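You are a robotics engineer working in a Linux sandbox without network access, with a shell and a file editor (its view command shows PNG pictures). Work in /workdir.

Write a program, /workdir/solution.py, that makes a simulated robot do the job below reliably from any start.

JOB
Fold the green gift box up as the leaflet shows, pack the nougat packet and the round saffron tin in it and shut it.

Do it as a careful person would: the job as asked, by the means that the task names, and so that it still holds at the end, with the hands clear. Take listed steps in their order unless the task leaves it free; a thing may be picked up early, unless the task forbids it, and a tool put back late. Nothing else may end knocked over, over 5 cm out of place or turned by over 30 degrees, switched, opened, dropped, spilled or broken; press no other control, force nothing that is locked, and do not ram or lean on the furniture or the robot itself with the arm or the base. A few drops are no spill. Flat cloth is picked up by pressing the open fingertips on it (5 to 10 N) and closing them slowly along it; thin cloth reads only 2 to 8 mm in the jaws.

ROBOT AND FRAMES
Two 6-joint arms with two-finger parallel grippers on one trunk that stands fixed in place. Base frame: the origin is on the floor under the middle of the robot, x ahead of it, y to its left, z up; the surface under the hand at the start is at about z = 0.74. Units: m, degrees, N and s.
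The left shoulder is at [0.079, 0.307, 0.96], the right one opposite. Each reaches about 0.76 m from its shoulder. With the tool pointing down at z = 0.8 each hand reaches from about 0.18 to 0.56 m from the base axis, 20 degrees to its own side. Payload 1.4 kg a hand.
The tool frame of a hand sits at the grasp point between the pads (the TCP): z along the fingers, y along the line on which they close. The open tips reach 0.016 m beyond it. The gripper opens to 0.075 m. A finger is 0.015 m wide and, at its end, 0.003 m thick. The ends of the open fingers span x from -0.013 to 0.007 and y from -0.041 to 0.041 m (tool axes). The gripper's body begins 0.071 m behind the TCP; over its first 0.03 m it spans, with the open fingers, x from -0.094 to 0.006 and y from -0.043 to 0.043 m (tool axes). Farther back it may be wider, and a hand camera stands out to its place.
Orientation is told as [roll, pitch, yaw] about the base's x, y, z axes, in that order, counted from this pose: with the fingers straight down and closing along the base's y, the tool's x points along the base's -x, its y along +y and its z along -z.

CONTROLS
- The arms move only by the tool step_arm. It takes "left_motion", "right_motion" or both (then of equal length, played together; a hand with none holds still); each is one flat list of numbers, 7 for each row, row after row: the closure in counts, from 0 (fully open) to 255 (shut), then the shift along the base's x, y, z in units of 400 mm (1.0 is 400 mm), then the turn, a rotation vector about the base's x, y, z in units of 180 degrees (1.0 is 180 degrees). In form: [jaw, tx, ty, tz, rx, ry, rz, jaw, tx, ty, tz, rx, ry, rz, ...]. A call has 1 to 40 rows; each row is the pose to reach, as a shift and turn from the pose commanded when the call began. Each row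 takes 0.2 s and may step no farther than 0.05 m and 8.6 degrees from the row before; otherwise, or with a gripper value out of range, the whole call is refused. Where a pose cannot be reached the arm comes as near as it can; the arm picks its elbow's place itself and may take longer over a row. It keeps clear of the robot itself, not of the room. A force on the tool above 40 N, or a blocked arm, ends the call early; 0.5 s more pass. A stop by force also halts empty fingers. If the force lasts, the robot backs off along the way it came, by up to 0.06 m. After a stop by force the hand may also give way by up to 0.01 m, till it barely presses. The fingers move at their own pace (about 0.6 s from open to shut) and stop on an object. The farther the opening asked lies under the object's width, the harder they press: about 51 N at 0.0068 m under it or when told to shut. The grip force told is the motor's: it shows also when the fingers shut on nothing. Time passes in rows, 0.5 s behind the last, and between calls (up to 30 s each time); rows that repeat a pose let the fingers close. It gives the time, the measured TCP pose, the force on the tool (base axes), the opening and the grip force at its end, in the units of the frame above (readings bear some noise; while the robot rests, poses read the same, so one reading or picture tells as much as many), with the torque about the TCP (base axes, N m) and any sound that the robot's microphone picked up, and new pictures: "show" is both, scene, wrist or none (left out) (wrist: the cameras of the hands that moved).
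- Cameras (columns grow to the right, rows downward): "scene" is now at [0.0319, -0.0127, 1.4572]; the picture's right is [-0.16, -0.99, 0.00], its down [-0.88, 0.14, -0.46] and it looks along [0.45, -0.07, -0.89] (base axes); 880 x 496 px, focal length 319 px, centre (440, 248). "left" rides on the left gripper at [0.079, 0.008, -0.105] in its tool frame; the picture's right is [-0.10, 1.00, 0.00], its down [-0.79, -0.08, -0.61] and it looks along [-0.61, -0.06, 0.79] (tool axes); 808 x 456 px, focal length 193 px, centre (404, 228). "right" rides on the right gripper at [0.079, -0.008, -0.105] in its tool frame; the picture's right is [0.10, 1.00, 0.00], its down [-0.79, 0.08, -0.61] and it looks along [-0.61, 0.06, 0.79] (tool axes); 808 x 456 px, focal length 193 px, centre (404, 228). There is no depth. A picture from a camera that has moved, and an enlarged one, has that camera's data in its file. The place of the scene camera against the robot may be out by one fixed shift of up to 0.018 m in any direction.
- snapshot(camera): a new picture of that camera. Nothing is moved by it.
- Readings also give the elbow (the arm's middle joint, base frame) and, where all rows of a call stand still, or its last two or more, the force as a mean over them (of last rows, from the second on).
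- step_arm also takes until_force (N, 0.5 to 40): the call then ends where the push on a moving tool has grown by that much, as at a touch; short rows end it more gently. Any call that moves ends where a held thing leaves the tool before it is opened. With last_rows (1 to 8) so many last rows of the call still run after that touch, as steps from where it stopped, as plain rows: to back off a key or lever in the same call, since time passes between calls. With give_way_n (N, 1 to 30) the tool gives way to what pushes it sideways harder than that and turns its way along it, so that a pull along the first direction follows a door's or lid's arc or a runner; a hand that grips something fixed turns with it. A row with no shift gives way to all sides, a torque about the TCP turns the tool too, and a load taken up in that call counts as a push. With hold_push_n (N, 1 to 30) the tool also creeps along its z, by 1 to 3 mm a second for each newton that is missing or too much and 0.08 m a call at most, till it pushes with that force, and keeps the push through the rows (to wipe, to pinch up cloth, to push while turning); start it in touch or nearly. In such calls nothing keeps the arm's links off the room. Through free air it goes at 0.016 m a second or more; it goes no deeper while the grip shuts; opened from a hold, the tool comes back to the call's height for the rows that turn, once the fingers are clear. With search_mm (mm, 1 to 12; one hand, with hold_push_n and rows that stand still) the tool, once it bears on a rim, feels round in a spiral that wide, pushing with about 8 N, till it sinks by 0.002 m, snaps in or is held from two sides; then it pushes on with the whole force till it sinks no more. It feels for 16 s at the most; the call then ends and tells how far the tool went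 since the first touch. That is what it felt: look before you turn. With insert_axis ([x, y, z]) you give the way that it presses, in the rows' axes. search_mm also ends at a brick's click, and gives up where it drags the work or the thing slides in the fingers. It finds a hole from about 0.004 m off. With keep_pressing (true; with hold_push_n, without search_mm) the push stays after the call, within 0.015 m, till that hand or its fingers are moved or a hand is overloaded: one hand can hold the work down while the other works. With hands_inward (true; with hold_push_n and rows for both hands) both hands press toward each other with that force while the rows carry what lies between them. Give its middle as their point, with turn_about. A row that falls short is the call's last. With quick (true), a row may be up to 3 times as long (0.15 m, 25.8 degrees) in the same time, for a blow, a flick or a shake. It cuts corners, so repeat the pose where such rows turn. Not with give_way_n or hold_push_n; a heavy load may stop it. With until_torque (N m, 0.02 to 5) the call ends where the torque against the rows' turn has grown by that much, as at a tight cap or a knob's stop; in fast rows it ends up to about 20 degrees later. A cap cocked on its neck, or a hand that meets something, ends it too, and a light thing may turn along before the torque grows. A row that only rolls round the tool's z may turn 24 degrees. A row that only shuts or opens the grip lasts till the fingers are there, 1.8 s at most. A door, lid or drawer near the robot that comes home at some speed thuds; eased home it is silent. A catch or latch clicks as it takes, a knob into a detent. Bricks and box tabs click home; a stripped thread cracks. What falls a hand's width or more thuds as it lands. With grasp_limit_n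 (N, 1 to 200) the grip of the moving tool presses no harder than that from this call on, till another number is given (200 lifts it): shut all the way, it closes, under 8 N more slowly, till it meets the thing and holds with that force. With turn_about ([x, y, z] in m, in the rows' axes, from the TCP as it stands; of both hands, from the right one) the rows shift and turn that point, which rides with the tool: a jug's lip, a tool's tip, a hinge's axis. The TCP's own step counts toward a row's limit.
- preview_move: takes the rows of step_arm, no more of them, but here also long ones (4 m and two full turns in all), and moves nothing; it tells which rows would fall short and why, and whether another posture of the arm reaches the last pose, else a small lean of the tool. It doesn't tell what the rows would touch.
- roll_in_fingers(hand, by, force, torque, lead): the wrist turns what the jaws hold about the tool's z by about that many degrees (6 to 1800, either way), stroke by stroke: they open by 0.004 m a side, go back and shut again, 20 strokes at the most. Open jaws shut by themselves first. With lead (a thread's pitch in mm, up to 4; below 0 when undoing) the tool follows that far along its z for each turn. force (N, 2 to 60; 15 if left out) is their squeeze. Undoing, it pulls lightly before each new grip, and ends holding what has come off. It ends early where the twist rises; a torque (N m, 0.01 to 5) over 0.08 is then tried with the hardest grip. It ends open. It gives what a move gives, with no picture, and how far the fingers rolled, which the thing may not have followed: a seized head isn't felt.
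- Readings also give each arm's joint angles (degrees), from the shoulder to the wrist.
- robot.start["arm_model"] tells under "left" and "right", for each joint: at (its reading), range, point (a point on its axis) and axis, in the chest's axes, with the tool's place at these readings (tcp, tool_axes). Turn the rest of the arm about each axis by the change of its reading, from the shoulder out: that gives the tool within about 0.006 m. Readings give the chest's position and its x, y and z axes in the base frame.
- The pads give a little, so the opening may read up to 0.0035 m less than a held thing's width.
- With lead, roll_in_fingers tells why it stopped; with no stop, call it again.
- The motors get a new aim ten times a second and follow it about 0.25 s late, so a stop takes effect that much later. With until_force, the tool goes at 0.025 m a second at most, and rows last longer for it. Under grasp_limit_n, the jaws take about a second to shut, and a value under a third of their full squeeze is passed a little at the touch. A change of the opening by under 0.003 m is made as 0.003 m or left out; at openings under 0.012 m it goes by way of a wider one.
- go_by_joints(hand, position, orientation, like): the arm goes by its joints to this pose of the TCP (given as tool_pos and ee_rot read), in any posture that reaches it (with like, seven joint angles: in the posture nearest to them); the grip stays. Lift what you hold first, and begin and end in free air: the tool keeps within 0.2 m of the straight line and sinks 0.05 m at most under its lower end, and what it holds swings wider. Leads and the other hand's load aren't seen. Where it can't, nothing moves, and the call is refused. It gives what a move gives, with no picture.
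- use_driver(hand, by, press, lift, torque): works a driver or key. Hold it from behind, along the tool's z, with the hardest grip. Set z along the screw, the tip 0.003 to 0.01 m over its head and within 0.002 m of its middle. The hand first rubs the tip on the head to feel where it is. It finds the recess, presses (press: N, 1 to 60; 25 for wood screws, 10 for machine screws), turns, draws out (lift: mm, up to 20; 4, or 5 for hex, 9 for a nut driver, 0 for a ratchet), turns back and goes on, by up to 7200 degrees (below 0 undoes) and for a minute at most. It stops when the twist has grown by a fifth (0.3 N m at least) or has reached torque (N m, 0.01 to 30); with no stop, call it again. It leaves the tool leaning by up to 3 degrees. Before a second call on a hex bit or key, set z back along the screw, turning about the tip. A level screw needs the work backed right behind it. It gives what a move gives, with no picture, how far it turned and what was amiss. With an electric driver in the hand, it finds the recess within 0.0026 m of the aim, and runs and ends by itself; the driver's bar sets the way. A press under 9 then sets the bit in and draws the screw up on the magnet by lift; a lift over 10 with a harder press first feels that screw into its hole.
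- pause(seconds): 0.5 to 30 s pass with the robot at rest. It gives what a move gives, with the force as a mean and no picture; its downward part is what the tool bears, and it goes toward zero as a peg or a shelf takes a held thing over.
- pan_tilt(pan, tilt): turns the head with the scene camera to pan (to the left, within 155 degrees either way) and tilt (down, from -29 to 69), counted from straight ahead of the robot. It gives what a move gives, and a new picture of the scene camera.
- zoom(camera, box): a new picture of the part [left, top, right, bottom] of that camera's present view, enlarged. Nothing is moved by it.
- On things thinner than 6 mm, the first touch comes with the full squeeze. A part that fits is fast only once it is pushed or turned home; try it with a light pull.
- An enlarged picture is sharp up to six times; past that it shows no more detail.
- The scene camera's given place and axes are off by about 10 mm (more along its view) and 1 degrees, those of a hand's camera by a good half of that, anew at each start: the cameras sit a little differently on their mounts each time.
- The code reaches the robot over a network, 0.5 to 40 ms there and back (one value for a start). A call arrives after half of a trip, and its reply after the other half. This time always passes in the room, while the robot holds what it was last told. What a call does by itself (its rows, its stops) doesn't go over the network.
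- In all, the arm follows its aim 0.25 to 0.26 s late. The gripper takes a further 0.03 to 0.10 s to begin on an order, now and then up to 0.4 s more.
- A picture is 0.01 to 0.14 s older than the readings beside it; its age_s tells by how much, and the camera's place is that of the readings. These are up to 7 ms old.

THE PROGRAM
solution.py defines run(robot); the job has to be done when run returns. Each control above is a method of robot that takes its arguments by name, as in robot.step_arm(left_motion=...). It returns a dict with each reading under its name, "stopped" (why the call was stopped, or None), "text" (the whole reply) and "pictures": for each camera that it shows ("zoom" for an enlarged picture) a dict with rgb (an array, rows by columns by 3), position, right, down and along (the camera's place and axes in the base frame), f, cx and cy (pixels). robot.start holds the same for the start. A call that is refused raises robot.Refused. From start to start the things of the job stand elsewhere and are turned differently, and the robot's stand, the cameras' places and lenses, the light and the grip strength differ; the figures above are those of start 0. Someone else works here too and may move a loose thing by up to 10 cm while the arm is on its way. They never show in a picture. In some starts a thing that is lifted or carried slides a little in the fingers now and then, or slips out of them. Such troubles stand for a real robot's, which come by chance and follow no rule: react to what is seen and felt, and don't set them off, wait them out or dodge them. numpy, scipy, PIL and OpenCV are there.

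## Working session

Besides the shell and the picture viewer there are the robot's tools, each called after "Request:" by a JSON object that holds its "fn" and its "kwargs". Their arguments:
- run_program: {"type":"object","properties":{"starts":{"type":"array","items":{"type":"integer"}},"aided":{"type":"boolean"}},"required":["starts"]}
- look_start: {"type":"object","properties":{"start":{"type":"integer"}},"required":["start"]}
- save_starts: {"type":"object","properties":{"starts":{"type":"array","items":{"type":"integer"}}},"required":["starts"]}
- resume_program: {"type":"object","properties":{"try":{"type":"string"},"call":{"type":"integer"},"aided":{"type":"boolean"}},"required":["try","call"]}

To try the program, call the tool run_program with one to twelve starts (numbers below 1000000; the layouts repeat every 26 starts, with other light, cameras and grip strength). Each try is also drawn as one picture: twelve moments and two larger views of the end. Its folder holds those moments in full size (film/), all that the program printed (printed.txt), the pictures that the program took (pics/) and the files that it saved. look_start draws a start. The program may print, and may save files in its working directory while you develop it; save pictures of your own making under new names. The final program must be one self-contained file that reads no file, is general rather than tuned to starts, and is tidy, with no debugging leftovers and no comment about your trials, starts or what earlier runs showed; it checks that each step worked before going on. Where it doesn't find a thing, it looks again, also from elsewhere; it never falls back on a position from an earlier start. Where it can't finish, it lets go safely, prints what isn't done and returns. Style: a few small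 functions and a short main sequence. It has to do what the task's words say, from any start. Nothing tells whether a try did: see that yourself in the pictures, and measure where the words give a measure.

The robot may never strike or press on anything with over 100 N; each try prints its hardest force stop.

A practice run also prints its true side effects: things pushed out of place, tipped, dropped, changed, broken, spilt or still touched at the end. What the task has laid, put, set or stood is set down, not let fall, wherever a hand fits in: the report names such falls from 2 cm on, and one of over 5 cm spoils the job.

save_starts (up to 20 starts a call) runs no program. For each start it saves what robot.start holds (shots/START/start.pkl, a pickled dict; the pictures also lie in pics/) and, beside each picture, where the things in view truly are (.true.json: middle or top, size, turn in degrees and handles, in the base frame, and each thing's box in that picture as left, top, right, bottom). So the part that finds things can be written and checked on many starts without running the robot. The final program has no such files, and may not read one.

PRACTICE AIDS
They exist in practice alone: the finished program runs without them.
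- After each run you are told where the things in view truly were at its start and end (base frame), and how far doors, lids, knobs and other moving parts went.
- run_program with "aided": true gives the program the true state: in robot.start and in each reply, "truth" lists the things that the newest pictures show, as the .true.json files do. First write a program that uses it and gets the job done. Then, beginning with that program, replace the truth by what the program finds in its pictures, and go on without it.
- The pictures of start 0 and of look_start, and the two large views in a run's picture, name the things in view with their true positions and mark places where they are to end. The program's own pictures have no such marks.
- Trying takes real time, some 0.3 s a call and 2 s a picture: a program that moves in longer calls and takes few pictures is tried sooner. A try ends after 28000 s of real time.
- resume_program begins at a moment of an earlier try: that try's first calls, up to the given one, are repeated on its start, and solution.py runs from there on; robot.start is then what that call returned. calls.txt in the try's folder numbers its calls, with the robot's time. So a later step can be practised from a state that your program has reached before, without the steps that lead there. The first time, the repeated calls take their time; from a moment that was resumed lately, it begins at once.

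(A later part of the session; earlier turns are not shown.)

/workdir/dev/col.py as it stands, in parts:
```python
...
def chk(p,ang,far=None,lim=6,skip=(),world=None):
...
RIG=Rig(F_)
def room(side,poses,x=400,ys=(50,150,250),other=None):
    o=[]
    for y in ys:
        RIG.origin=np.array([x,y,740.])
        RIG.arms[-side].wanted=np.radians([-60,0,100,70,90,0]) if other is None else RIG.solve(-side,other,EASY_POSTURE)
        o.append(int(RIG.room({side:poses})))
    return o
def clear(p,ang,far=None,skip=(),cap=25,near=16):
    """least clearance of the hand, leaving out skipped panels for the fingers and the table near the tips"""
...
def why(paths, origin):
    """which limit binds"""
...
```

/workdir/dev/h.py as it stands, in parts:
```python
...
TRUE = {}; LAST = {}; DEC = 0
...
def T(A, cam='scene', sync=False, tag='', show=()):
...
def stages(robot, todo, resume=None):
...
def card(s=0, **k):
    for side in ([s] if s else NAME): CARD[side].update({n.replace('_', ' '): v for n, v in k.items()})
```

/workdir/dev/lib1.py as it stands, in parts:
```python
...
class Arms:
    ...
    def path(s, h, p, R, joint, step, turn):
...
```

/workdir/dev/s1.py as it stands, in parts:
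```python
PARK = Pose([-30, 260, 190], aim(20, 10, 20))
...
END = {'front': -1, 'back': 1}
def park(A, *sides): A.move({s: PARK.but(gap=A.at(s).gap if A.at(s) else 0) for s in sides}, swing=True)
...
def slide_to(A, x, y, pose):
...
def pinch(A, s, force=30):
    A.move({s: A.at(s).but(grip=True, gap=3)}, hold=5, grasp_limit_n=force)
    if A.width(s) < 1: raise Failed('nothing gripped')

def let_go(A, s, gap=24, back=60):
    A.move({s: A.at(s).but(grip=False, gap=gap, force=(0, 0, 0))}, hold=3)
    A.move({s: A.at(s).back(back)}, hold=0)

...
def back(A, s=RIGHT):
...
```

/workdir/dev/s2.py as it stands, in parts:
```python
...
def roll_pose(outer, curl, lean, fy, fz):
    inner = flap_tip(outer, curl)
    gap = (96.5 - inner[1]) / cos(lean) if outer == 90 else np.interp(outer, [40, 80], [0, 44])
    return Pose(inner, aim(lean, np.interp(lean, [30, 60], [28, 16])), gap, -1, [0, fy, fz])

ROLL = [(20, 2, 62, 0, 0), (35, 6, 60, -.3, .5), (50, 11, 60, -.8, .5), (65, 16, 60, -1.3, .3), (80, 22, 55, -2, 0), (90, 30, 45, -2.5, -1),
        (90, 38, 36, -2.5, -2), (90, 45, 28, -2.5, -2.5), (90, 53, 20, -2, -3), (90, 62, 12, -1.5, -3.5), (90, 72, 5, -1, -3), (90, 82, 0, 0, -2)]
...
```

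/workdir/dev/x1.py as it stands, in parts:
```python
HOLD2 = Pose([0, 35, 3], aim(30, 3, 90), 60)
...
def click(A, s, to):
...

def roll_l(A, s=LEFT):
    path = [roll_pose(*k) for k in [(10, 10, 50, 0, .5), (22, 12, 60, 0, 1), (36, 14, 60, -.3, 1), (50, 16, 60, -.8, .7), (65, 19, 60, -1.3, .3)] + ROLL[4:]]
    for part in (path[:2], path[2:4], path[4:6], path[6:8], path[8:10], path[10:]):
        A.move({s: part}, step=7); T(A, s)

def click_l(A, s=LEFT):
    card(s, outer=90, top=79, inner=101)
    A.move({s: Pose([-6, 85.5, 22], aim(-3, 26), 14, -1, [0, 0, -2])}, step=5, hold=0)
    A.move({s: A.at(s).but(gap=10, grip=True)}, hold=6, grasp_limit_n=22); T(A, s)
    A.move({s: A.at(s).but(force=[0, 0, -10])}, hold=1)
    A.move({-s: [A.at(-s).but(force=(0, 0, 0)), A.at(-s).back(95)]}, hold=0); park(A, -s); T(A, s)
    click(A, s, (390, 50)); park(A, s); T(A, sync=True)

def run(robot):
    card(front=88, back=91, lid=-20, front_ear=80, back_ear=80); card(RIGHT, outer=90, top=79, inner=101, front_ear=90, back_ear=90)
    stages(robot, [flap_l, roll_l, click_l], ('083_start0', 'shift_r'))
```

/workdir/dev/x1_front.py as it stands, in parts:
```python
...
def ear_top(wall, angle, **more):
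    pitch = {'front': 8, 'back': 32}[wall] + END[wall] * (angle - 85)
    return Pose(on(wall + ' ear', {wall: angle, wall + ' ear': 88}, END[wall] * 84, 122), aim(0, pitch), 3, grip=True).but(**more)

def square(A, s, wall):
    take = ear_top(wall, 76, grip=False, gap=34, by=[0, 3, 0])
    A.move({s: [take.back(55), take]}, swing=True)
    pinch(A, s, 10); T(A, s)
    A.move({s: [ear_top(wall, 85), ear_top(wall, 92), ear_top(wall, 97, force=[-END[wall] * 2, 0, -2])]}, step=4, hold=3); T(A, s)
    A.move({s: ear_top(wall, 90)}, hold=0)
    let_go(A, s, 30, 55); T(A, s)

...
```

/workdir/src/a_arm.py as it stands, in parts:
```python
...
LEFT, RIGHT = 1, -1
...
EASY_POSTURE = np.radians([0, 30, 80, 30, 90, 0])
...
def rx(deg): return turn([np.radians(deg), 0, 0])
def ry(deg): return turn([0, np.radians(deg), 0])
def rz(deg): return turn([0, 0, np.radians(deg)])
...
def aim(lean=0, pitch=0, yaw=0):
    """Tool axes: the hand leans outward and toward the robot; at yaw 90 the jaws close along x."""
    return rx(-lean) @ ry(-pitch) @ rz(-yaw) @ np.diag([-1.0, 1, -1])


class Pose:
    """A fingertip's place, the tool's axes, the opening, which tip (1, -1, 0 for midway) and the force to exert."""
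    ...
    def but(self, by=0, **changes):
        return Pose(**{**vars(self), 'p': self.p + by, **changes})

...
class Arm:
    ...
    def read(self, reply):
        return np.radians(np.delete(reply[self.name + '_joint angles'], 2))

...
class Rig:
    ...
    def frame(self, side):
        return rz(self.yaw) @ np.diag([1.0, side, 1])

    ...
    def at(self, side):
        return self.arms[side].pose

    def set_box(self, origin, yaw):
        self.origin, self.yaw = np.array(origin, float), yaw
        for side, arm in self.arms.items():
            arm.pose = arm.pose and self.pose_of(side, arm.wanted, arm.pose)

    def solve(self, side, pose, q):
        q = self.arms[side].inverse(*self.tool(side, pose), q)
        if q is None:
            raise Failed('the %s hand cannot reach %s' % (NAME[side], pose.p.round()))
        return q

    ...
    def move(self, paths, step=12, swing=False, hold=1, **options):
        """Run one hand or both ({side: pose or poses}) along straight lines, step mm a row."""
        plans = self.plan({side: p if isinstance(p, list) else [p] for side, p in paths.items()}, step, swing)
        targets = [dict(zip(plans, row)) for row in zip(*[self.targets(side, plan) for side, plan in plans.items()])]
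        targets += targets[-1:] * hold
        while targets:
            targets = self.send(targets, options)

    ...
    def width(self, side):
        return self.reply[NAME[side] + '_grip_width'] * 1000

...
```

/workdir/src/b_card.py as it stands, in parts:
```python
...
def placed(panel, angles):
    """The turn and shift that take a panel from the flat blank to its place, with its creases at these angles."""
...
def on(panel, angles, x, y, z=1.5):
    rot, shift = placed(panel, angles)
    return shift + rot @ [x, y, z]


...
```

```bash
cd /workdir; grep '^T' runs/076_start0/printed.txt | sed 's/L=-[0-9.]* //; s/LBE=[0-9.]* LFE=[0-9.]* //; s/RLW=-3.1//' | cut -c1-150; grep '^T' runs/069_start0/printed.txt | head -4 | cut -c1-150; cat > /tmp/a.py <<'E'
import sys; sys.path.insert(0,'dev')
from col import *
import itertools
own=dict(front=85,back=88,lid=-18,outer=48,top=17,inner=3); own.update({'front ear':85,'back ear':85})
other=[roll_pose(*k) for k in ROLL[5:]]+[Pose([-6, 85.5, 22], aim(-3, 26), 14, -1)]
exec(open('dev/x1_front.py').read().split('def square(')[0])
other+=[ear_top(w,a,gap=34) for w in END for a in (76,97)]
res=[]
for psi,tilt,x0,y0,gap in itertools.product((30,40,50,60),(24,30,36),(0,10,20),(35,45,55),(50,)):
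    p=Pose([x0,y0,3],rz(-psi)@aim(0,tilt),gap)
    c=min(clear(p,own,skip=('floor',)),clear(p.back(30),own,skip=('floor',)))
    if c<4: continue
    r=[]
    for s,y in ((1,60),(1,130),(-1,60)):
        RIG.origin=np.array([390,y,740.]); r.append(min(RIG.room({s:[p],-s:[o]}) for o in other))
    res.append((min(min(r)-8,c),psi,tilt,x0,y0,round(c),np.round(r)))
for r in sorted(res,key=lambda r:-r[0])[:12]: print(r)
E
python3 /tmp/a.py
```

```text
T276  BW=92.2 FW=85.4 RBE=88.0 RFE=81.9  ROW=46.7 RWT=7.3 box [ 0. -1.  1.] 0.0 tilt 0 | l[-3.  2. -2.] w58 r[-4.  1. -3.] w11
T278  BW=92.2 FW=85.4 RBE=88.0 RFE=81.9  ROW=46.7 RWT=7.3 box [0. 0. 1.] 0.0 tilt 0 | l[-6.  4.  0.] w61 r[-4.  1. -3.] w11
T280  BW=92.2 FW=83.5 RBE=88.4 RFE=83.4  ROW=58.9 RWT=7.5 box [0. 0. 1.] 0.0 tilt 0 | l[-7.  4. -1.] w61 r[ 1. -3.  3.] w11
T282  BW=92.1 FW=82.7 RBE=90.2 RFE=90.1 RIW=13.0  ROW=90.4 RWT=41.4 box [0. 0. 1.] 0.0 tilt 0 | l[-7.  5. -1.] w61 r[ 1. -3.  6.] w55
T284  BW=92.1 FW=82.7 RBE=89.9 RFE=90.0 RIW=15.6  ROW=90.4 RWT=67.1 box [0. 0. 1.] 0.0 tilt 0 | l[-7.  5. -1.] w61 r[ 1. -4.  4.] w53
T286  BW=91.7 FW=82.7 RBE=89.7 RFE=89.7 RIW=31.6  ROW=90.2 RWT=68.5 box [0. 1. 1.] 0.0 tilt 0 | l[-7.  5. -1.] w61 r[ 2. -4.  4.] w50
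T288  BW=91.4 FW=82.7 RBE=89.5 RFE=89.5 RIW=52.4  ROW=89.9 RWT=70.2 box [0. 1. 1.] 0.0 tilt 0 | l[-7.  5. -1.] w61 r[ 2. -4.  2.] w42
T290  BW=91.4 FW=82.7 RBE=89.5 RFE=89.5 RIW=71.7  ROW=89.7 RWT=70.9 box [0. 1. 1.] 0.0 tilt 0 | l[-7.  5. -1.] w61 r[ 3. -3.  3.] w32
T292  BW=91.3 FW=82.7 RBE=89.5 RFE=89.3 RIW=84.2  ROW=88.7 RWT=78.7 box [0. 1. 1.] 0.0 tilt 0 | l[-7.  5. -1.] w61 r[ 2. -3.  1.] w22
T294  BW=91.3 FW=82.8 RBE=90.0 RFE=92.2 RIW=90.9  ROW=90.4 RWT=76.9 box [0. 1. 1.] 0.0 tilt 0 | l[-7.  5. -1.] w61 r[ 2. -9.  0.] w23
T296  BW=91.2 FW=82.8 RBE=92.0 RFE=90.6 RIW=106.5  ROW=90.5 RWT=68.7 box [0. 1. 1.] 0.0 tilt 0 | l[-7.  5. -1.] w61 r[ 2. -6.  3.] w17
T298  BW=91.2 FW=82.8 RBE=90.0 RFE=90.0 RIW=111.1  ROW=90.4 RWT=68.9 box [0. 1. 1.] 0.0 tilt 0 | l[-7.  5. -1.] w61 r[ 3. -2.  3.] w14
T300  BW=91.2 FW=82.8 RBE=90.0 RFE=90.0 RIW=110.9  ROW=90.4 RWT=69.1 box [0. 1. 1.] 0.0 tilt 0 | l[-7.  5. -1.] w61 r[ 2. -2.  2.] w14
T302  BW=91.2 FW=82.8 RBE=90.0 RFE=90.0 RIW=109.2  ROW=90.4 RWT=70.8 box [0. 1. 1.] 0.0 tilt 0 | l[-7.  5. -1.] w61 r[ 1. -2.  0.] w14
T304  BW=91.2 FW=82.8 RBE=90.0 RFE=90.0 RIW=108.3  ROW=90.4 RWT=71.8 box [0. 1. 1.] 0.0 tilt 0 | l[-7.  5. -1.] w61 r[-1. -2. -4.] w14
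T308  BW=91.2 FW=82.8 RBE=87.8 RFE=81.7 RIW=66.7  ROW=53.7 RWT=44.4 box [0. 1. 1.] 0.0 tilt 0 | l[-7.  5. -1.] w61 r[ 1. -0. -3.] w36
T249  BW=85 FW=80 L=-21 LBE=79 LFE=76 RBE=82 RFE=78 ROW=28 box [3. 2. 1.] 2.0 tilt 0 | l[-7.  2. -0.] w59 r[ 1.  0. -1.] w0
T251  BW=84 FW=78 L=-21 LBE=79 LFE=76 RBE=98 RFE=93 RIW=13 RLW=-3 ROW=91 RWT=21 box [3. 2. 1.] 2.0 tilt 0 | l[-7.  2. -0.] w59 r[ 1. -3.  9.] w44
T253  BW=84 FW=78 L=-21 LBE=79 LFE=76 RBE=82 RFE=78 RLW=-3 ROW=46 RWT=8 box [3. 2. 1.] 2.0 tilt 0 | l[-7.  2.  0.] w59 r[-2. -0. -3.] w11
T255  BW=84 FW=78 L=-21 LBE=79 LFE=76 RBE=82 RFE=78 RLW=-3 ROW=46 RWT=8 box [3. 2. 1.] 2.0 tilt 0 | l[-0. -1.  1.] w60 r[-3. -0. -3.] w11
```

```bash
cd /workdir; sed -i "s/skip=('floor',))/skip=('floor',),near=40)/g" /tmp/a.py; python3 /tmp/a.py
```

```text
(np.float64(-14.88109134945097), 30, 24, 0, 35, 7, array([-7., -3., -6.]))
```

```bash
cd /workdir; python3 - <<'E'
s=open('/tmp/a.py').read()
s=s[:s.index('res=[]')]+'''
RIG.origin=np.array([390,60,740.])
print([round(RIG.room({1:[HOLD2],-1:[o]})) for o in other], chk(HOLD2,own,lim=8))
for psi,tilt,x0,y0,gap in [(30,24,0,35,50),(40,30,10,45,50),(50,36,20,45,40),(40,36,20,50,40),(60,30,0,45,50),(90,20,0,50,60),(90,14,0,60,60),(90,20,0,62,60)]:
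    p=Pose([x0,y0,3],rz(-psi)@aim(0,tilt),gap)
    print(psi,tilt,x0,y0,[round(RIG.room({1:[p],-1:[o]})) for o in other], chk(p,own,lim=8,skip=('floor',)), why({1:p,-1:other[4]},(390,60)))
'''
exec(s)
E
```

```text
[44, 39, 37, 40, 31, 22, 20, 24, 26, 29, 27, 27] table/f+:2 floor/f+:-1 back/f+:3 lid/f+:3 wing/f+:8 table/f-:-1 floor/f-:-1 front/f-:-1 inner/cam:-1
30 24 0 35 [28, 25, 24, 28, 27, 10, -2, -7, 2, 8, 8, 13] table/f+:1 lid/f+:7 front ear/f+:7 back ear/f+:7 table/f-:1 front/f-:8 l J3:54 j3=121 tr74 r J3:58 j3=117 tr44 LR27(3,4)
40 30 10 45 [41, 37, 36, 38, 36, 28, 21, 22, 27, 23, 23, 26] table/f+:0 back ear/f+:-1 table/f-:0 front/f-:7 l J3:48 j3=127 tr92 r J3:58 j3=117 tr44 LR36(3,4)
50 36 20 45 [50, 46, 44, 44, 43, 36, 31, 32, 34, 33, 33, 36] table/f+:-0 back ear/f+:-1 table/f-:-0 inner/cam:-1 l J3:46 j3=129 tr116 r J3:58 j3=117 tr44 LR43(3,4)
40 36 20 50 [52, 47, 44, 44, 44, 39, 33, 34, 34, 36, 36, 38] table/f+:-0 back ear/f+:-1 table/f-:-0 inner/cam:6 l J3:44 j3=131 tr97 r J3:58 j3=117 tr44 LR48(3,4)
60 30 0 45 [41, 36, 35, 38, 31, 23, 21, 24, 29, 28, 31, 27] table/f+:0 back ear/f+:-1 table/f-:0 front/f-:-1 inner/cam:-1 l J3:49 j3=126 tr121 r J3:58 j3=117 tr44 LR31(3,4)
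90 20 0 50 [39, 33, 31, 33, 28, 19, 16, 19, 23, 24, 23, 22] table/f+:1 back/f+:1 lid/f+:0 wing/f+:3 table/f-:1 front/f-:4 inner/cam:-1 l J6:57 j3=111 tr177 r J3:58 j3=117 tr44 LR28(3,4)
90 14 0 60 [37, 31, 28, 30, 28, 19, 15, 14, 22, 14, 15, 20] table/f+:2 back/f+:2 lid/f+:1 wing/f+:1 table/f-:2 front/f-:5 inner/cam:1 l J6:57 j3=108 tr177 r J3:58 j3=117 tr44 LR28(3,4)
90 20 0 62 [50, 44, 42, 43, 39, 31, 28, 31, 34, 36, 35, 34] table/f+:1 back/f+:1 lid/f+:5 back ear/f+:0 wing/f+:1 table/f-:1 front/f-:4 front ear/f-:1 inner/cam:1 l J6:55 j3=112 tr177 r J3:58 j3=117 tr44 LR39(3,4)
```

```bash
cd /workdir; sed -i 's/itertools.product(.*):$/itertools.product((25,32,40,46),(26,30,34),(-4,4,12),(28,35,42),(36,46)):/; s/if c<4/if c<2/; s/min(r)-8/min(r)-12/; s/res.append((min(min(r)-12,c),psi,tilt,x0,y0,/res.append((round(min(min(r)-12,c)),psi,tilt,x0,y0,gap,/' /tmp/a.py; python3 /tmp/a.py
```

```text
(2, 40, 34, 12, 35, 36, 2, array([17., 17., 17.]))
(1, 46, 30, 4, 35, 36, 4, array([13., 13., 13.]))
(0, 40, 30, 12, 35, 36, 4, array([12., 12., 12.]))
(0, 46, 34, 12, 28, 36, 4, array([12., 12., 12.]))
(-1, 25, 34, 12, 42, 46, 2, array([11., 14., 14.]))
(-1, 32, 30, 4, 42, 36, 3, array([11., 14., 13.]))
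(-1, 32, 34, 4, 35, 36, 2, array([11., 13., 14.]))
(-1, 32, 34, 12, 35, 36, 4, array([11., 14., 14.]))
(-1, 40, 34, 12, 28, 36, 6, array([11., 11., 11.]))
(-1, 40, 34, 12, 28, 46, 2, array([11., 11., 11.]))
(-2, 40, 26, 4, 42, 36, 3, array([10., 14., 11.]))
(-2, 40, 30, 4, 35, 36, 5, array([10., 13., 12.]))
```

```bash
cd /workdir; python3 - <<'E'
s=open('dev/x1.py').read()
a=s.index('def roll_l'); b=s.index('def click_l')
s=s[:a]+'''def stand_l(A, s=LEFT):
    def under(outer, force): return Pose(on('outer', {'outer': outer}, -3, 145, -2), aim(54, 14), force=rx(outer) @ [0, 0, force])
    A.move({s: [Pose([-3, 192, 24], aim(50, 12)), Pose([-3, 165, 17], aim(52, 14)), under(16, 0)]}, step=7); T(A, s)
    A.move({s: [under(a, f) for a, f in ((25, 2), (35, 3))]}, step=5); T(A, s)
    A.move({s: [under(a, f) for a, f in ((50, 3), (65, 2), (80, 2), (90, 2))]}, step=5); T(A, s)
    A.move({s: [under(a, 0) for a in (70, 50, 38)] + [roll_pose(36, 12, 60, 0, 0)]}, step=8); T(A, s)

def roll_l(A, s=LEFT):
    path = [roll_pose(*k) for k in ROLL[2:]]
    for part in (path[:2], path[2:4], path[4:6], path[6:8], path[8:]):
        A.move({s: part}, step=7); T(A, s)

'''+s[b:]
s=s.replace("[flap_l, roll_l, click_l], ('083_start0', 'shift_r')","[stand_l, roll_l, click_l], ('086_start0', 'flap_l')")
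open('dev/x1.py','w').write(s)
E
./b.sh src/a_arm.py src/b_card.py dev/h.py dev/s1.py dev/s2.py dev/x1.py; python3 dev/dry.py
```

```text
[345, 50, 740.0]
ok
```

Request:
{"fn": "resume_program", "kwargs": {"try": "086_start0", "call": 321, "aided": true}}

```text
start 0: the program ran to its end; ended at 658 s after 38 calls; force stops 0; side effects: none; picture: runs/087_start0/film.png
truly, at the start (base frame, m): green gift box middle [0.345, 0.05, 0.741], turned -90.0 degrees; nougat packet middle [0.385, -0.315, 0.756], turned -75.0 degrees; green gift box inside top [0.349, 0.05, 0.743], turned -90.0 degrees; round saffron tin middle [0.296, -0.338, 0.756], turned -75.0 degrees; sweets board middle [0.339, -0.327, 0.744], turned -75.0 degrees; green gift box left inner wall middle [0.345, 0.238, 0.741], turned to 0.0 degrees (shut 90.0, open 0.0); green gift box left wall top middle [0.345, 0.206, 0.741], turned to 0.0 degrees (shut 90.0, open 0.0); green gift box right inner wall middle [0.345, -0.138, 0.741], turned to 0.0 degrees (shut 90.0, open 0.0); green gift box left outer wall middle [0.345, 0.173, 0.741], turned to -0.0 degrees (shut 90.0, open 0.0); green gift box right wall top middle [0.345, -0.106, 0.741], turned to 0.0 degrees (shut 90.0, open 0.0); green gift box left front ear middle [0.26, 0.165, 0.741], turned to -0.0 degrees (shut 90.0, open 0.0); green gift box right outer wall middle [0.345, -0.073, 0.741], turned to -0.0 degrees (shut 90.0, open 0.0); green gift box left back ear middle [0.43, 0.165, 0.741], turned to 0.0 degrees (shut 90.0, open 0.0); green gift box right back ear middle [0.43, -0.065, 0.741], turned to 0.0 degrees (shut 90.0, open 0.0); green gift box right front ear middle [0.26, -0.065, 0.741], turned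 to -0.0 degrees (shut 90.0, open 0.0); green gift box right lid wing middle [0.516, -0.054, 0.741], turned to 0.0 degrees (shut 90.0, open 0.0)
truly, at the end (base frame, m): green gift box middle [0.384, 0.05, 0.741], turned -91.0 degrees; nougat packet middle [0.385, -0.315, 0.756], turned -75.0 degrees; green gift box inside top [0.388, 0.05, 0.743], turned -91.0 degrees; round saffron tin middle [0.296, -0.338, 0.756], turned -75.0 degrees; green gift box right lid wing middle [0.461, -0.055, 0.852], turned to -3.1 degrees (shut 90.0, open 0.0); green gift box left lid wing middle [0.464, 0.152, 0.852], turned to -1.2 degrees (shut 90.0, open 0.0); green gift box right wall top middle [0.383, -0.04, 0.801], turned to 78.2 degrees (shut 90.0, open 0.0); green gift box left wall top middle [0.386, 0.14, 0.801], turned to 80.0 degrees (shut 90.0, open 0.0); sweets board middle [0.339, -0.327, 0.744], turned -75.0 degrees; green gift box right outer wall middle [0.382, -0.043, 0.771], turned to 89.6 degrees (shut 90.0, open 0.0); green gift box left outer wall middle [0.386, 0.144, 0.771], turned to 89.6 degrees (shut 90.0, open 0.0); green gift box left front ear middle [0.354, 0.141, 0.77], turned to 89.5 degrees (shut 90.0, open 0.0); green gift box right front ear middle [0.351, -0.039, 0.77], turned to 89.5 degrees (shut 90.0, open 0.0); green gift box right inner wall middle [0.383, -0.036, 0.773], turned to 101.0 degrees (shut 90.0, open 0.0); green gift box left inner wall middle [0.386, 0.137, 0.773], turned to 99.2 degrees (shut 90.0, open 0.0); green gift box tuck flap middle [0.491, 0.048, 0.927], turned to -0.0 degrees (shut 90.0, open 0.0)
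truly, parts that move: green gift box left inner wall turns from 90 (shut) to 0 (open) degrees: 0 at the start, 0 to 107.1 on the way, 99.2 at the end; green gift box left wall top turns from 90 (shut) to 0 (open) degrees: 0 at the start, 0 to 99.4 on the way, 80 at the end; green gift box right inner wall turns from 90 (shut) to 0 (open) degrees: 0 at the start, 0 to 101 on the way, 101 at the end; green gift box left outer wall turns from 90 (shut) to 0 (open) degrees: -0 at the start, -0 to 90.5 on the way, 89.6 at the end; green gift box right wall top turns from 90 (shut) to 0 (open) degrees: 0 at the start, 0 to 78.2 on the way, 78.2 at the end; green gift box left front ear turns from 90 (shut) to 0 (open) degrees: -0 at the start, -0 to 91.8 on the way, 89.5 at the end; green gift box right outer wall turns from 90 (shut) to 0 (open) degrees: -0 at the start, -0 to 89.6 on the way, 89.6 at the end; green gift box left back ear turns from 90 (shut) to 0 (open) degrees: 0 at the start, 0 to 92 on the way, 89.5 at the end
T323  BW=91 FW=88 L=-20 LBE=80 LFE=76 LIW=11 LOW=10 LWT=36 RFE=90 RIW=101 ROW=90 RWT=78 | l(0,6,-4) w0 r(-8,3,-1) w59
T325  BW=89 FW=86 LBE=81 LFE=77 LIW=6 LOW=29 LWT=22 | l(0,5,-2) w0 r(-8,3,-1) w59
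T327  LBE=89 LFE=89 LIW=4 LOW=88 LWT=18 | l(-4,-1,-1) w0 r(-8,3,-1) w59
T329  FW=88 LBE=84 LFE=83 LOW=41 | l(-1,0,0) w0 r(-8,3,-1) w59
== stand_l ends at call 329
T331  LBE=87 LFE=87 LOW=68 LWT=20 | l(0,-2,1) w27 r(-8,2,-1) w59
T333  LBE=90 LFE=90 LIW=13 LOW=90 LWT=40 | l(-4,-3,4) w55 r(-8,2,-1) w59
T335  LIW=15 LWT=69 | l(-3,-3,1) w52 r(-8,2,-1) w59
T337  LIW=17 LWT=99 | l(-1,-3,-1) w43 r(-8,3,-1) w59
T339  LIW=57 | l(0,-2,2) w24 r(-8,3,-1) w59
== roll_l ends at call 339
T342  LIW=75 LWT=88 | l(1,-7,4) w20 r(-8,3,-1) w59
T346  LIW=78 LWT=85 | l(0,-6,4) w19
T348  LBE=92 LFE=92 LIW=92 LWT=76 box (0,-2,0) 0 tilt 0 | l(0,-7,1) w19
T350  LBE=90 LFE=90 LIW=107 LWT=73 box (1,-5,0) 0 tilt 0 | l(0,-6,-3) w17
  !351 ['heard: click, click']
T352  LIW=100 LWT=80 box (2,-10,0) 0 tilt 0 | l(2,-10,-5) w21
T357  FW=89 LIW=99 box (-6,0,0) -1 tilt 0 | l(2,2,0) w35
T359  RLW=-3 |
== click_l ends at call 359
```

```bash
cd /workdir; python3 - <<'E'
s=open('dev/x1.py').read()
a=s.index('def click_l')
s=s[:a]+'''def click_l(A, s=LEFT):
    card(s, outer=90, top=79, inner=101)
    A.move({s: [Pose([-6, 74, 17], aim(0, 26), 24, -1, [0, 1, -1]), Pose([-6, 80, 14], aim(-3, 26), 21, -1, [0, 4, 0])]}, step=4); T(A, s)
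    A.move({s: Pose([-6, 85.5, 14], aim(-4, 26), 17, -1, [0, 6, 0])}, step=4, hold=2); T(A, s)
    A.move({s: Pose([-6, 85.5, 14], aim(-3, 26), 10, -1, [0, 2, -2], grip=True)}, hold=6, grasp_limit_n=22); T(A, s)
    A.move({s: A.at(s).but(force=[0, 0, -10])}, hold=1)
    A.move({-s: [A.at(-s).but(force=(0, 0, 0)), A.at(-s).back(95)]}, hold=0); park(A, -s); T(A, s)
    click(A, s, (390, 50)); park(A, s); T(A, sync=True)

def run(robot):
    card(front=88, back=91, lid=-20, front_ear=80, back_ear=80); card(RIGHT, outer=90, top=79, inner=101, front_ear=90, back_ear=90)
    stages(robot, [click_l], ('087_start0', 'roll_l'))
'''
open('dev/x1.py','w').write(s)
E
./b.sh src/a_arm.py src/b_card.py dev/h.py dev/s1.py dev/s2.py dev/x1.py; python3 dev/dry.py
```

```text
[345, 50, 740.0]
ok
```

Request:
{"fn": "resume_program", "kwargs": {"try": "087_start0", "call": 339, "aided": true}}

```text
start 0: the program ran to its end; ended at 656 s after 19 calls; force stops 0; side effects: none; picture: runs/088_start0/film.png
truly, at the start (base frame, m): green gift box middle [0.345, 0.05, 0.741], turned -90.0 degrees; nougat packet middle [0.385, -0.315, 0.756], turned -75.0 degrees; green gift box inside top [0.349, 0.05, 0.743], turned -90.0 degrees; round saffron tin middle [0.296, -0.338, 0.756], turned -75.0 degrees; sweets board middle [0.339, -0.327, 0.744], turned -75.0 degrees; green gift box left inner wall middle [0.345, 0.238, 0.741], turned to 0.0 degrees (shut 90.0, open 0.0); green gift box left wall top middle [0.345, 0.206, 0.741], turned to 0.0 degrees (shut 90.0, open 0.0); green gift box right inner wall middle [0.345, -0.138, 0.741], turned to 0.0 degrees (shut 90.0, open 0.0); green gift box left outer wall middle [0.345, 0.173, 0.741], turned to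 -0.0 degrees (shut 90.0, open 0.0); green gift box right wall top middle [0.345, -0.106, 0.741], turned to 0.0 degrees (shut 90.0, open 0.0); green gift box left front ear middle [0.26, 0.165, 0.741], turned to -0.0 degrees (shut 90.0, open 0.0); green gift box right outer wall middle [0.345, -0.073, 0.741], turned to -0.0 degrees (shut 90.0, open 0.0); green gift box left back ear middle [0.43, 0.165, 0.741], turned to 0.0 degrees (shut 90.0, open 0.0); green gift box right back ear middle [0.43, -0.065, 0.741], turned to 0.0 degrees (shut 90.0, open 0.0); green gift box right front ear middle [0.26, -0.065, 0.741], turned to -0.0 degrees (shut 90.0, open 0.0); green gift box right lid wing middle [0.516, -0.054, 0.741], turned to 0.0 degrees (shut 90.0, open 0.0)
truly, at the end (base frame, m): green gift box middle [0.383, 0.051, 0.741], turned -91.0 degrees; nougat packet middle [0.385, -0.315, 0.756], turned -75.0 degrees; green gift box inside top [0.387, 0.051, 0.743], turned -91.0 degrees; round saffron tin middle [0.296, -0.338, 0.756], turned -75.0 degrees; green gift box right lid wing middle [0.46, -0.054, 0.852], turned to -3.1 degrees (shut 90.0, open 0.0); green gift box left lid wing middle [0.462, 0.154, 0.852], turned to -1.2 degrees (shut 90.0, open 0.0); green gift box right wall top middle [0.381, -0.039, 0.801], turned to 78.2 degrees (shut 90.0, open 0.0); green gift box left wall top middle [0.384, 0.141, 0.801], turned to 81.0 degrees (shut 90.0, open 0.0); sweets board middle [0.339, -0.327, 0.744], turned -75.0 degrees; green gift box right outer wall middle [0.381, -0.042, 0.771], turned to 89.6 degrees (shut 90.0, open 0.0); green gift box left outer wall middle [0.384, 0.145, 0.771], turned to 89.6 degrees (shut 90.0, open 0.0); green gift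 box right front ear middle [0.349, -0.039, 0.77], turned to 89.5 degrees (shut 90.0, open 0.0); green gift box right inner wall middle [0.382, -0.035, 0.773], turned to 101.0 degrees (shut 90.0, open 0.0); green gift box left front ear middle [0.352, 0.142, 0.77], turned to 89.5 degrees (shut 90.0, open 0.0); green gift box left inner wall middle [0.384, 0.137, 0.773], turned to 98.2 degrees (shut 90.0, open 0.0); green gift box tuck flap middle [0.489, 0.05, 0.927], turned to -0.0 degrees (shut 90.0, open 0.0)
truly, parts that move: green gift box left inner wall turns from 90 (shut) to 0 (open) degrees: 0 at the start, 0 to 99.6 on the way, 98.2 at the end; green gift box left wall top turns from 90 (shut) to 0 (open) degrees: 0 at the start, 0 to 99.4 on the way, 81 at the end; green gift box right inner wall turns from 90 (shut) to 0 (open) degrees: 0 at the start, 0 to 101 on the way, 101 at the end; green gift box left outer wall turns from 90 (shut) to 0 (open) degrees: -0 at the start, -0 to 90.4 on the way, 89.6 at the end; green gift box right wall top turns from 90 (shut) to 0 (open) degrees: 0 at the start, 0 to 78.2 on the way, 78.2 at the end; green gift box left front ear turns from 90 (shut) to 0 (open) degrees: -0 at the start, -0 to 90 on the way, 89.5 at the end; green gift box right outer wall turns from 90 (shut) to 0 (open) degrees: -0 at the start, -0 to 89.6 on the way, 89.6 at the end; green gift box left back ear turns from 90 (shut) to 0 (open) degrees: 0 at the start, 0 to 90 on the way, 89.5 at the end
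T341  BW=88 FW=88 L=-20 LBE=90 LFE=90 LIW=65 LOW=90 LWT=95 RIW=101 RLW=-3 ROW=90 RWT=78 | l(1,-6,7) w23 r(-8,3,-1) w59
T343  LIW=77 LWT=86 | l(1,-7,7) w21 r(-8,3,-1) w59
T345  LIW=79 | l(0,-7,7) w20 r(-8,3,-1) w59
T349  LIW=83 LWT=82 | l(-1,-7,6) w20
  !350 ['heard: click, click']
T351  LIW=100 LWT=81 box (0,-4,0) 0 tilt 0 | l(-3,-3,-8) w14
T356  FW=89 LIW=98 box (-7,1,0) -1 tilt 0 | l(2,1,1) w35
T358  RFE=90 |
== click_l ends at call 358
```

```bash
cd /workdir; cp dev/x1.py dev/x1_left.py; cat > /tmp/a.py <<'E'
import sys; sys.path.insert(0,'dev')
from col import *
base=dict(front=90,back=90,outer=90,top=80,inner=100); base.update({'front ear':90,'back ear':90})
def R(side,poses,xs=(385,),ys=(20,100)):
    o=[]
    for x in xs:
      for y in ys:
        RIG.origin=np.array([x,y,740.]); RIG.arms[-side].wanted=np.radians([-60*side*-1,0,100,70,90,0]) 
        o.append(int(RIG.room({side:poses})))
    return o
for lam in (0,):
  for lean,yaw in ((50,-90),(60,-90),(70,-90),(60,90),(75,90),(85,90)):
    for u in (52,62):
        an=dict(base,lid=lam,tuck=103,wing=170)
        p=Pose(on('lid',an,116+u,52,3),ry(-lam)@aim(lean,0,yaw),7)
        q=p.but(by=[0,65,0]); m=p.but(by=[-20,25,0],gap=44)
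        print(lam,lean,yaw,u,'L',R(1,[p,q]),'R',R(-1,[p,q]),'|',chk(p,an,skip=('wing','lid')),'|',chk(m,dict(an,wing=105),skip=('wing','lid')), why({1:q},(385,100)))
for lam in (0,10):
  for lean in (10,25,40):
    an=dict(base,lid=lam)
    p=Pose(on('lid',an,226.5+40,25,-3),ry(-lam)@aim(lean,0,90),0)
    print('tuck',lam,lean,R(-1,[p,p.but(by=[0,0,25])]),why({-1:p},(385,100)),why({-1:p},(385,20)))
E
python3 /tmp/a.py
```

```text
0 50 -90 52 L [43, 96] R [17, -99] |  |  l J4:32 j3=95 tr227
0 50 -90 62 L [43, 91] R [17, -99] |  |  l J4:30 j3=95 tr227
0 60 -90 52 L [41, 80] R [9, -99] |  |  l J4:27 j3=92 tr219
0 60 -90 62 L [41, 75] R [9, -99] |  |  l J4:25 j3=91 tr222
0 70 -90 52 L [31, 49] R [-99, -99] |  |  l J4:17 j3=86 tr201
0 70 -90 62 L [31, 45] R [-99, -99] |  |  l J4:15 j3=86 tr204
0 60 90 52 L [84, 38] R [88, 102] | tuck/f+:2 tuck/f-:-1 |  l J6:13 j3=95 tr230
0 60 90 62 L [84, 38] R [88, 102] | tuck/f+:1 tuck/f-:-1 | tuck/f+:6 l J6:13 j3=94 tr232
0 75 90 52 L [38, -99] R [42, 62] | tuck/f+:3 tuck/f-:-0 |  l out
0 75 90 62 L [38, -99] R [42, 62] | tuck/f+:1 tuck/f-:-1 |  l out
0 85 90 52 L [10, -99] R [12, 42] |  |  l out
0 85 90 62 L [10, -99] R [12, 42] | tuck/f+:6 tuck/f-:4 |  l out
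tuck 0 10 [-99, -99] r out r out
tuck 0 25 [16, -99] r out r J4:14 j3=48 tr226
tuck 0 40 [79, 71] r J4:31 j3=53 tr224 r J4:33 j3=70 tr251
tuck 10 10 [30, -99] r out r J4:17 j3=57 tr228
tuck 10 25 [86, 62] r J4:28 j3=55 tr228 r J4:35 j3=77 tr228
tuck 10 40 [133, 132] r J4:50 j3=78 tr228 r J4:50 j3=92 tr228
```

```bash
cd /workdir; cat > dev/s3.py <<'E'

def thing(A, name):
    t = TRUE.get(name, {'centre': [0.385, -0.315, 0.756], 'yaw': -75})
    return np.array(t['centre']) * 1000, t['yaw']

def pack_item(A, name, width, y, squeeze, s=RIGHT):
    r = A.robot.snapshot(camera='scene'); TRUE.update({t['name']: t for t in r.get('truth') or []})
    centre, yaw = thing(A, name)
    yaw = (s * (yaw + 90 - A.yaw) + 90) % 180 - 90
    take = Pose(A.frame(s).T @ (centre - A.origin) + [0, 0, -1], rz(yaw) @ aim(0, 20), 75)
    put = Pose([3, s * y, 10.5], aim(0, 20), width - 4, grip=True)
    A.move({s: [take.but(by=[0, 0, 70]), take.but(by=[0, 0, 25]), take]}, swing=True); T(A, s)
    A.move({s: take.but(gap=width - 4, grip=True)}, hold=7, grasp_limit_n=squeeze); T(A, s)
    A.move({s: [A.at(s).but(by=[0, 0, 70]), put.but(by=[0, 0, 75])]}, step=16); T(A, s)
    A.move({s: [put.but(by=[0, 0, 12]), put.but(force=[0, 0, -1])]}, step=8); T(A, s)
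    A.move({s: put.but(grip=False, gap=A.width(s) + 6)}, hold=4)
    A.move({s: A.at(s).back(90)}, hold=0); park(A, s)
    r = A.robot.snapshot(camera='scene'); TRUE.update({t['name']: t for t in r.get('truth') or []}); print(name, thing(A, name)[0] - A.origin, thing(A, name)[1])

def pack_both(A):
    pack_item(A, 'nougat packet', 52, 30, 4)
    pack_item(A, 'round saffron tin', 52, -30, 8)

LID = 4
def lid_hand(side):
    return (60, -90) if side == LEFT else (80, 90)

def lid_hold(side, lid, **more):
    lean, yaw = lid_hand(side)
    return Pose(on('lid', {'back': 90, 'lid': lid}, 168, 66), ry(-lid) @ aim(lean, 0, yaw), 3, grip=True).but(**more)

def push_over(panel, x, y, lean, yaw, fold):
    """The front finger on the panel's outer face, the other just behind the lid."""
    angles = {'back': 90, 'lid': LID, panel: fold}
    spot, (rot, shift) = on(panel, angles, x, y, -2.5), placed('lid', angles)
    return Pose(spot, ry(-LID) @ aim(lean, 0, yaw), max(0, (spot - shift) @ rot[:, 2] + 1), -np.sign(yaw))

def fold_flat(A, s, *spot):
    path = [push_over(*spot, fold) for fold in range(-20, 166, 15)]
    A.move({s: [path[0].back(60), path[0]]}, swing=True); T(A, s)
    for part in (path[1:5], path[5:9], path[9:]):
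        A.move({s: part}, step=6); T(A, s)
    A.move({s: push_over(*spot, 172).but(grip=True)}, hold=8, grasp_limit_n=200); T(A, s)

def unhand(A, s, *spot):
    A.move({s: [push_over(*spot, fold) for fold in range(160, 80, -15)]}, step=6)
    A.move({s: A.at(s).back(70)}, hold=0); T(A, s)

TUCK = ('tuck', 264.5, 25, 40, 90)
def wing(side): return ('wing', 168, 118, *lid_hand(side))

def tuck(A):
    slide_to(A, 385, 100, Pose([0, 0, 3], aim(0, 24), 70)) if 0 else None
    take = lid_hold(LEFT, -20, grip=False, gap=50)
    A.move({LEFT: [take.back(75), take]}, swing=True); pinch(A, LEFT, 30); T(A, LEFT)
    A.move({LEFT: [lid_hold(LEFT, a, force=[0, 0, -3]) for a in (-20, -12, -4, LID)]}, step=6); card(lid=LID); T(A, sync=True)
    fold_flat(A, RIGHT, *TUCK); unhand(A, RIGHT, *TUCK); card(tuck=100); park(A, RIGHT)

def wings(A):
    fold_flat(A, RIGHT, *wing(RIGHT)); card(RIGHT, wing=170)
    A.move({RIGHT: A.at(RIGHT).but(force=[0, 0, -3])})
    let_go(A, LEFT, 40, 85)
    fold_flat(A, LEFT, *wing(LEFT))
    unhand(A, RIGHT, *wing(RIGHT)); unhand(A, LEFT, *wing(LEFT)); card(wing=97); park(A, LEFT, RIGHT); T(A, sync=True)

def corner(lid, fold, slack=0, force=0):
    """Jaws astride the lid's front edge, one tip on the lid and one on the tuck flap."""
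    angles = {'back': 90, 'lid': lid, 'tuck': fold}
    rear, front = on('lid', angles, 198, 10, -1), on('tuck', angles, 255, 10, -1)
    pitch = np.clip(np.degrees(np.arctan2(*(rear - front)[[2, 0]])), -20, 35)
    return Pose(rear, aim(12, pitch, 90), np.linalg.norm(rear - front) - 2 + slack, 1, ry(-lid) @ [0, 0, -force])

def shut(A, s=LEFT):
    take = corner(-5, 100, 35).but(by=[15, 0, 0])
    A.move({s: [take.back(55), take]}, swing=True); T(A, s)
    A.move({s: [corner(5, 100, 15), corner(12, 112), corner(20, 115, 0, 1)]}, step=5); T(A, s)
    A.move({s: [corner(a, 118, 0, 1) for a in (30, 40, 50)]}, step=6); T(A, s)
    A.move({s: [corner(a, 122, 0, 1) for a in (57, 64, 72)]}, step=6); T(A, s)
    A.move({s: [corner(73, 122, 20), corner(76, 122, 40).but(axes=aim(12, 15, 90))]}, step=6); T(A, s)
    A.move({s: [A.at(s).but(p=corner(a, 90).p, force=[0, 0, -f]) for a, f in ((83, 2), (90, 4), (90, 12))]}, step=6, hold=4); T(A, s)
    A.move({s: [A.at(s).but(force=(0, 0, 0)), A.at(s).but(force=(0, 0, 0), by=[0, 0, 80])]}, step=5); T(A, s); park(A, s); T(A)
E
cat > dev/x1.py <<'E'
def to100(A, s=LEFT):
    take = Pose([-6, 90, 30], aim(0, 26), 35)
    A.move({s: [take.back(70), take]}, swing=True); pinch(A, s, 15); held = A.at(s)
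    A.set_box([385, 100, 740], 0); A.move({s: held}); let_go(A, s, 35, 70); park(A, s); T(A, sync=True)
def run(robot):
    card(front=90, back=90, lid=-20, front_ear=90, back_ear=90, outer=90, top=80, inner=100)
    stages(robot, [to100, pack_both, tuck, wings, shut], ('088_start0', 'click_l'))
E
./b.sh src/a_arm.py src/b_card.py dev/h.py dev/s1.py dev/s2.py dev/s3.py dev/x1.py; python3 dev/dry.py; python3 -c "
import json; d=json.load(open('shots/0/pics/000_scene.true.json')) if 0 else None
import glob; f=glob.glob('shots/0/**/*scene*.true.json',recursive=True)[0]; d=json.load(open(f)); d=d if isinstance(d,list) else d.get('things',d)
print([t for t in d if 'nougat' in t['name'] or 'tin' in t['name']])"
```

```text
[{'name': 'nougat packet', 'centre': [0.385, -0.315, 0.756], 'size': [0.09, 0.052, 0.017], 'yaw': -75.0, 'tilt': 0, 'foot_top_z': [0.748, 0.765], 'box': [509, 225, 552, 257]}, {'name': 'round saffron tin', 'centre': [0.296, -0.338, 0.756], 'size': [0.052, 0.051, 0.017], 'yaw': -75.0, 'tilt': 0, 'foot_top_z': [0.748, 0.765], 'box': [539, 261, 563, 283]}][345, 50, 740.0]
FAIL the left hand cannot reach [ 87. 131. 145.] [('tuck', 645), ('move', 234)]
```

```bash
cd /workdir; python3 - <<'E'
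s=open('dev/s3.py').read()
s=s.replace("yaw = (s * (yaw + 90 - A.yaw) + 90) % 180 - 90","yaw = (s * (yaw - A.yaw) + 90) % 180 - 90 if 'nougat' in name else 0")
s=s.replace("ry(-lid) @ aim(lean, 0, yaw), 3, grip=True)","ry(-max(lid, -6)) @ aim(lean, 0, yaw), 3, grip=True)")
open('dev/s3.py','w').write(s)
E
./b.sh src/a_arm.py src/b_card.py dev/h.py dev/s1.py dev/s2.py dev/s3.py dev/x1.py; python3 dev/dry.py
```

```text
[345, 50, 740.0]
   fold_flat:632<tuck:647 r tuck/body=-1@7/8
   fold_flat:633<tuck:647 r tuck/body=1@0/1
   unhand:636<tuck:647 r tuck/body=-0@2/12
   fold_flat:632<wings:650 r wing/body=-1@7/8
   fold_flat:633<wings:650 r wing/body=1@0/1
   fold_flat:632<wings:653 l wing/body=-1@7/8
   fold_flat:633<wings:653 l wing/body=1@0/1
   unhand:636<wings:654 l wing/body=-0@2/12
FAIL the left hand cannot reach [100.  21. 193.] [('shut', 665), ('move', 234)]
```

```bash
cd /workdir; cat > /tmp/a.py <<'E'
import sys; sys.path.insert(0,'dev')
from col import *
RIG.origin=np.array([385,100,740.])
for s in (1,-1):
  RIG.arms[-s].wanted=RIG.solve(-s,PARK,EASY_POSTURE)
  for lean in (12,25,35):
    o=[]
    for pitch in (-20,-10,0):
        p=corner(-5,100,35).but(by=[15,0,0],axes=aim(lean,pitch,90)); o.append([int(RIG.room({s:[q]})) for q in (p.back(40),p)])
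    print(s,lean,o,[int(RIG.room({s:[corner(a,120).but(axes=aim(lean,min(a-30,35),90))]})) for a in (20,50,72)])
E
python3 /tmp/a.py
```

```text
1 12 [[-99, -99], [-99, 28], [54, 79]] [48, 132, 83]
1 25 [[-99, -99], [22, 50], [79, 104]] [69, 130, 78]
1 35 [[-99, -99], [34, 63], [94, 121]] [81, 111, 60]
-1 12 [[-99, -99], [-99, -99], [-99, -99]] [-99, 132, 83]
-1 25 [[-99, -99], [-99, -99], [50, 70]] [30, 130, 79]
-1 35 [[-99, -99], [31, 58], [107, 124]] [90, 125, 79]
```

```bash
cd /workdir; python3 - <<'E'
s=open('dev/s3.py').read()
s=s.replace("""def push_over(panel, x, y, lean, yaw, fold):""","""def push_over(panel, x, y, lean, yaw, fold, lid=LID):""").replace("'lid': LID, panel: fold}","'lid': lid, panel: fold}").replace("ry(-LID) @ aim(lean, 0, yaw), max","ry(-lid) @ aim(lean, 0, yaw), max")
s=s.replace("""def unhand(A, s, *spot):
    A.move({s: [push_over(*spot, fold) for""","""def unhand(A, s, *spot, lid=LID):
    A.move({s: [push_over(*spot, fold, lid) for""")
s=s.replace("unhand(A, RIGHT, *wing(RIGHT)); unhand(A, LEFT, *wing(LEFT)); card(wing=97); park(A, LEFT, RIGHT); T(A, sync=True)","unhand(A, LEFT, *wing(LEFT)); card(LEFT, wing=97); park(A, LEFT); T(A, sync=True)")
s=s.replace("[[2, 0]])), -20, 35)","[[2, 0]])), 0, 35)").replace("aim(12, pitch, 90)","aim(22, pitch, 90)").replace("aim(12, 15, 90)","aim(22, 15, 90)")
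a=s.index("    take = corner(-5"); b=s.index("    A.move({s: [corner(a, 122")
s=s[:a]+'''    A.move({-s: [push_over(*wing(-s), 172, a).but(grip=True, force=ry(-a) @ [0, 0, -3]) for a in (12, 20, 28, 35)]}, step=6); card(lid=35); T(A, sync=True)
    take = corner(35, 100, 25).but(by=[8, 0, 3])
    A.move({s: [take.back(55), take, corner(35, 100, 18)]}, swing=True); T(A, s)
    unhand(A, -s, *wing(-s), lid=35); card(wing=97)
    A.move({s: [corner(38, 105), corner(44, 115), corner(50, 118)]}, step=6); T(A, s)
'''+s[b:]
s=s.replace("corner(a, 122, 0, 1)","corner(a, 122)")
open('dev/s3.py','w').write(s)
E
./b.sh src/a_arm.py src/b_card.py dev/h.py dev/s1.py dev/s2.py dev/s3.py dev/x1.py; python3 dev/dry.py 2>&1 | grep -v '/body=.*/body\|^   fold_flat:63[23].*/body=[-0-9]*@[0-9/]*$'
```

```text
[345, 50, 740.0]
   unhand:636<tuck:647 r tuck/body=-0@2/12
   unhand:636<wings:654 l wing/body=-0@2/12
   park:397<shut:672 l*lid/f+=-1@2/15 l*tuck/f+=0@2/15
ok
```

Request:
{"fn": "resume_program", "kwargs": {"try": "088_start0", "call": 358, "aided": true}}

```text
start 0: the program ran to its end; ended at 707 s after 24 calls; force stops 0; side effects: none; picture: runs/089_start0/film.png
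truly, at the start (base frame, m): green gift box middle [0.345, 0.05, 0.741], turned -90.0 degrees; nougat packet middle [0.385, -0.315, 0.756], turned -75.0 degrees; green gift box inside top [0.349, 0.05, 0.743], turned -90.0 degrees; round saffron tin middle [0.296, -0.338, 0.756], turned -75.0 degrees; sweets board middle [0.339, -0.327, 0.744], turned -75.0 degrees; green gift box left inner wall middle [0.345, 0.238, 0.741], turned to 0.0 degrees (shut 90.0, open 0.0); green gift box left wall top middle [0.345, 0.206, 0.741], turned to 0.0 degrees (shut 90.0, open 0.0); green gift box right inner wall middle [0.345, -0.138, 0.741], turned to 0.0 degrees (shut 90.0, open 0.0); green gift box left outer wall middle [0.345, 0.173, 0.741], turned to -0.0 degrees (shut 90.0, open 0.0); green gift box right wall top middle [0.345, -0.106, 0.741], turned to 0.0 degrees (shut 90.0, open 0.0); green gift box left front ear middle [0.26, 0.165, 0.741], turned to -0.0 degrees (shut 90.0, open 0.0); green gift box right outer wall middle [0.345, -0.073, 0.741], turned to -0.0 degrees (shut 90.0, open 0.0); green gift box left back ear middle [0.43, 0.165, 0.741], turned to 0.0 degrees (shut 90.0, open 0.0); green gift box right back ear middle [0.43, -0.065, 0.741], turned to 0.0 degrees (shut 90.0, open 0.0); green gift box right front ear middle [0.26, -0.065, 0.741], turned to -0.0 degrees (shut 90.0, open 0.0); green gift box right lid wing middle [0.516, -0.054, 0.741], turned to 0.0 degrees (shut 90.0, open 0.0)
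truly, at the end (base frame, m): green gift box middle [0.387, 0.097, 0.741], turned -89.0 degrees; nougat packet middle [0.391, 0.12, 0.751], turned -1.0 degrees; green gift box inside top [0.391, 0.097, 0.743], turned -89.0 degrees; round saffron tin middle [0.296, -0.338, 0.756], turned -75.0 degrees; sweets board middle [0.339, -0.327, 0.744], turned -75.0 degrees; green gift box left lid wing middle [0.463, 0.202, 0.853], turned to -1.2 degrees (shut 90.0, open 0.0); green gift box left wall top middle [0.386, 0.187, 0.801], turned to 81.7 degrees (shut 90.0, open 0.0); green gift box left outer wall middle [0.386, 0.19, 0.771], turned to 89.6 degrees (shut 90.0, open 0.0); green gift box left front ear middle [0.354, 0.187, 0.77], turned to 89.5 degrees (shut 90.0, open 0.0); green gift box left inner wall middle [0.386, 0.183, 0.772], turned to 97.5 degrees (shut 90.0, open 0.0); green gift box tuck flap middle [0.492, 0.098, 0.927], turned to -0.0 degrees (shut 90.0, open 0.0); green gift box lid middle [0.464, 0.098, 0.852], turned to -19.9 degrees (shut 90.0, open 0.0); green gift box front wall middle [0.33, 0.096, 0.771], turned to 89.3 degrees (shut 90.0, open 0.0); green gift box back wall middle [0.444, 0.098, 0.771], turned to 89.2 degrees (shut 90.0, open 0.0); green gift box right front ear middle [0.356, 0.006, 0.77], turned to 89.5 degrees (shut 90.0, open 0.0); green gift box right outer wall middle [0.388, 0.003, 0.771], turned to 89.6 degrees (shut 90.0, open 0.0)
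truly, parts that move: green gift box left inner wall turns from 90 (shut) to 0 (open) degrees: 0 at the start, 0 to 99.6 on the way, 97.5 at the end; green gift box left wall top turns from 90 (shut) to 0 (open) degrees: 0 at the start, 0 to 99 on the way, 81.7 at the end; green gift box right inner wall turns from 90 (shut) to 0 (open) degrees: 0 at the start, 0 to 101 on the way, 101 at the end; green gift box left outer wall turns from 90 (shut) to 0 (open) degrees: -0 at the start, -0 to 90.4 on the way, 89.6 at the end; green gift box right wall top turns from 90 (shut) to 0 (open) degrees: 0 at the start, 0 to 78.2 on the way, 78.2 at the end; green gift box left front ear turns from 90 (shut) to 0 (open) degrees: -0 at the start, -0 to 90 on the way, 89.5 at the end; green gift box right outer wall turns from 90 (shut) to 0 (open) degrees: -0 at the start, -0 to 89.6 on the way, 89.6 at the end; green gift box left back ear turns from 90 (shut) to 0 (open) degrees: 0 at the start, 0 to 0 on the way, 0 at the end
T365  L=-20 LFE=90 LIW=98 LOW=90 LWT=82 RFE=90 RIW=101 RLW=-3 ROW=90 RWT=78 box (0,-4,0) -1 tilt 0 |
== to100 ends at call 365
T368   | r(-3,1,0) w74
T370   | r(-2,2,-1) w51
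T372  BW=89 FW=89 box (2,1,0) 2 tilt 0 | r(-2,1,-6) w51
T374  box (2,1,0) 2 tilt 0 | r(-6,4,2) w51
nougat packet [ 6. 24. 11.] -1.0
  !380 ["right hand out of reach, approached as far as the arm can: row 15 (row 15: the arm would meet the robot's body; short by 0.003 m and 0.0 degrees)"]
FAILED a move ended early: right hand out of reach, approached as far as the arm can: row 15 (row 15: the arm would meet the robot's body; short by 0.003 m and 0.0 degrees) [('pack_both', 612), ('pack_item', 602), ('move', 238)]
```

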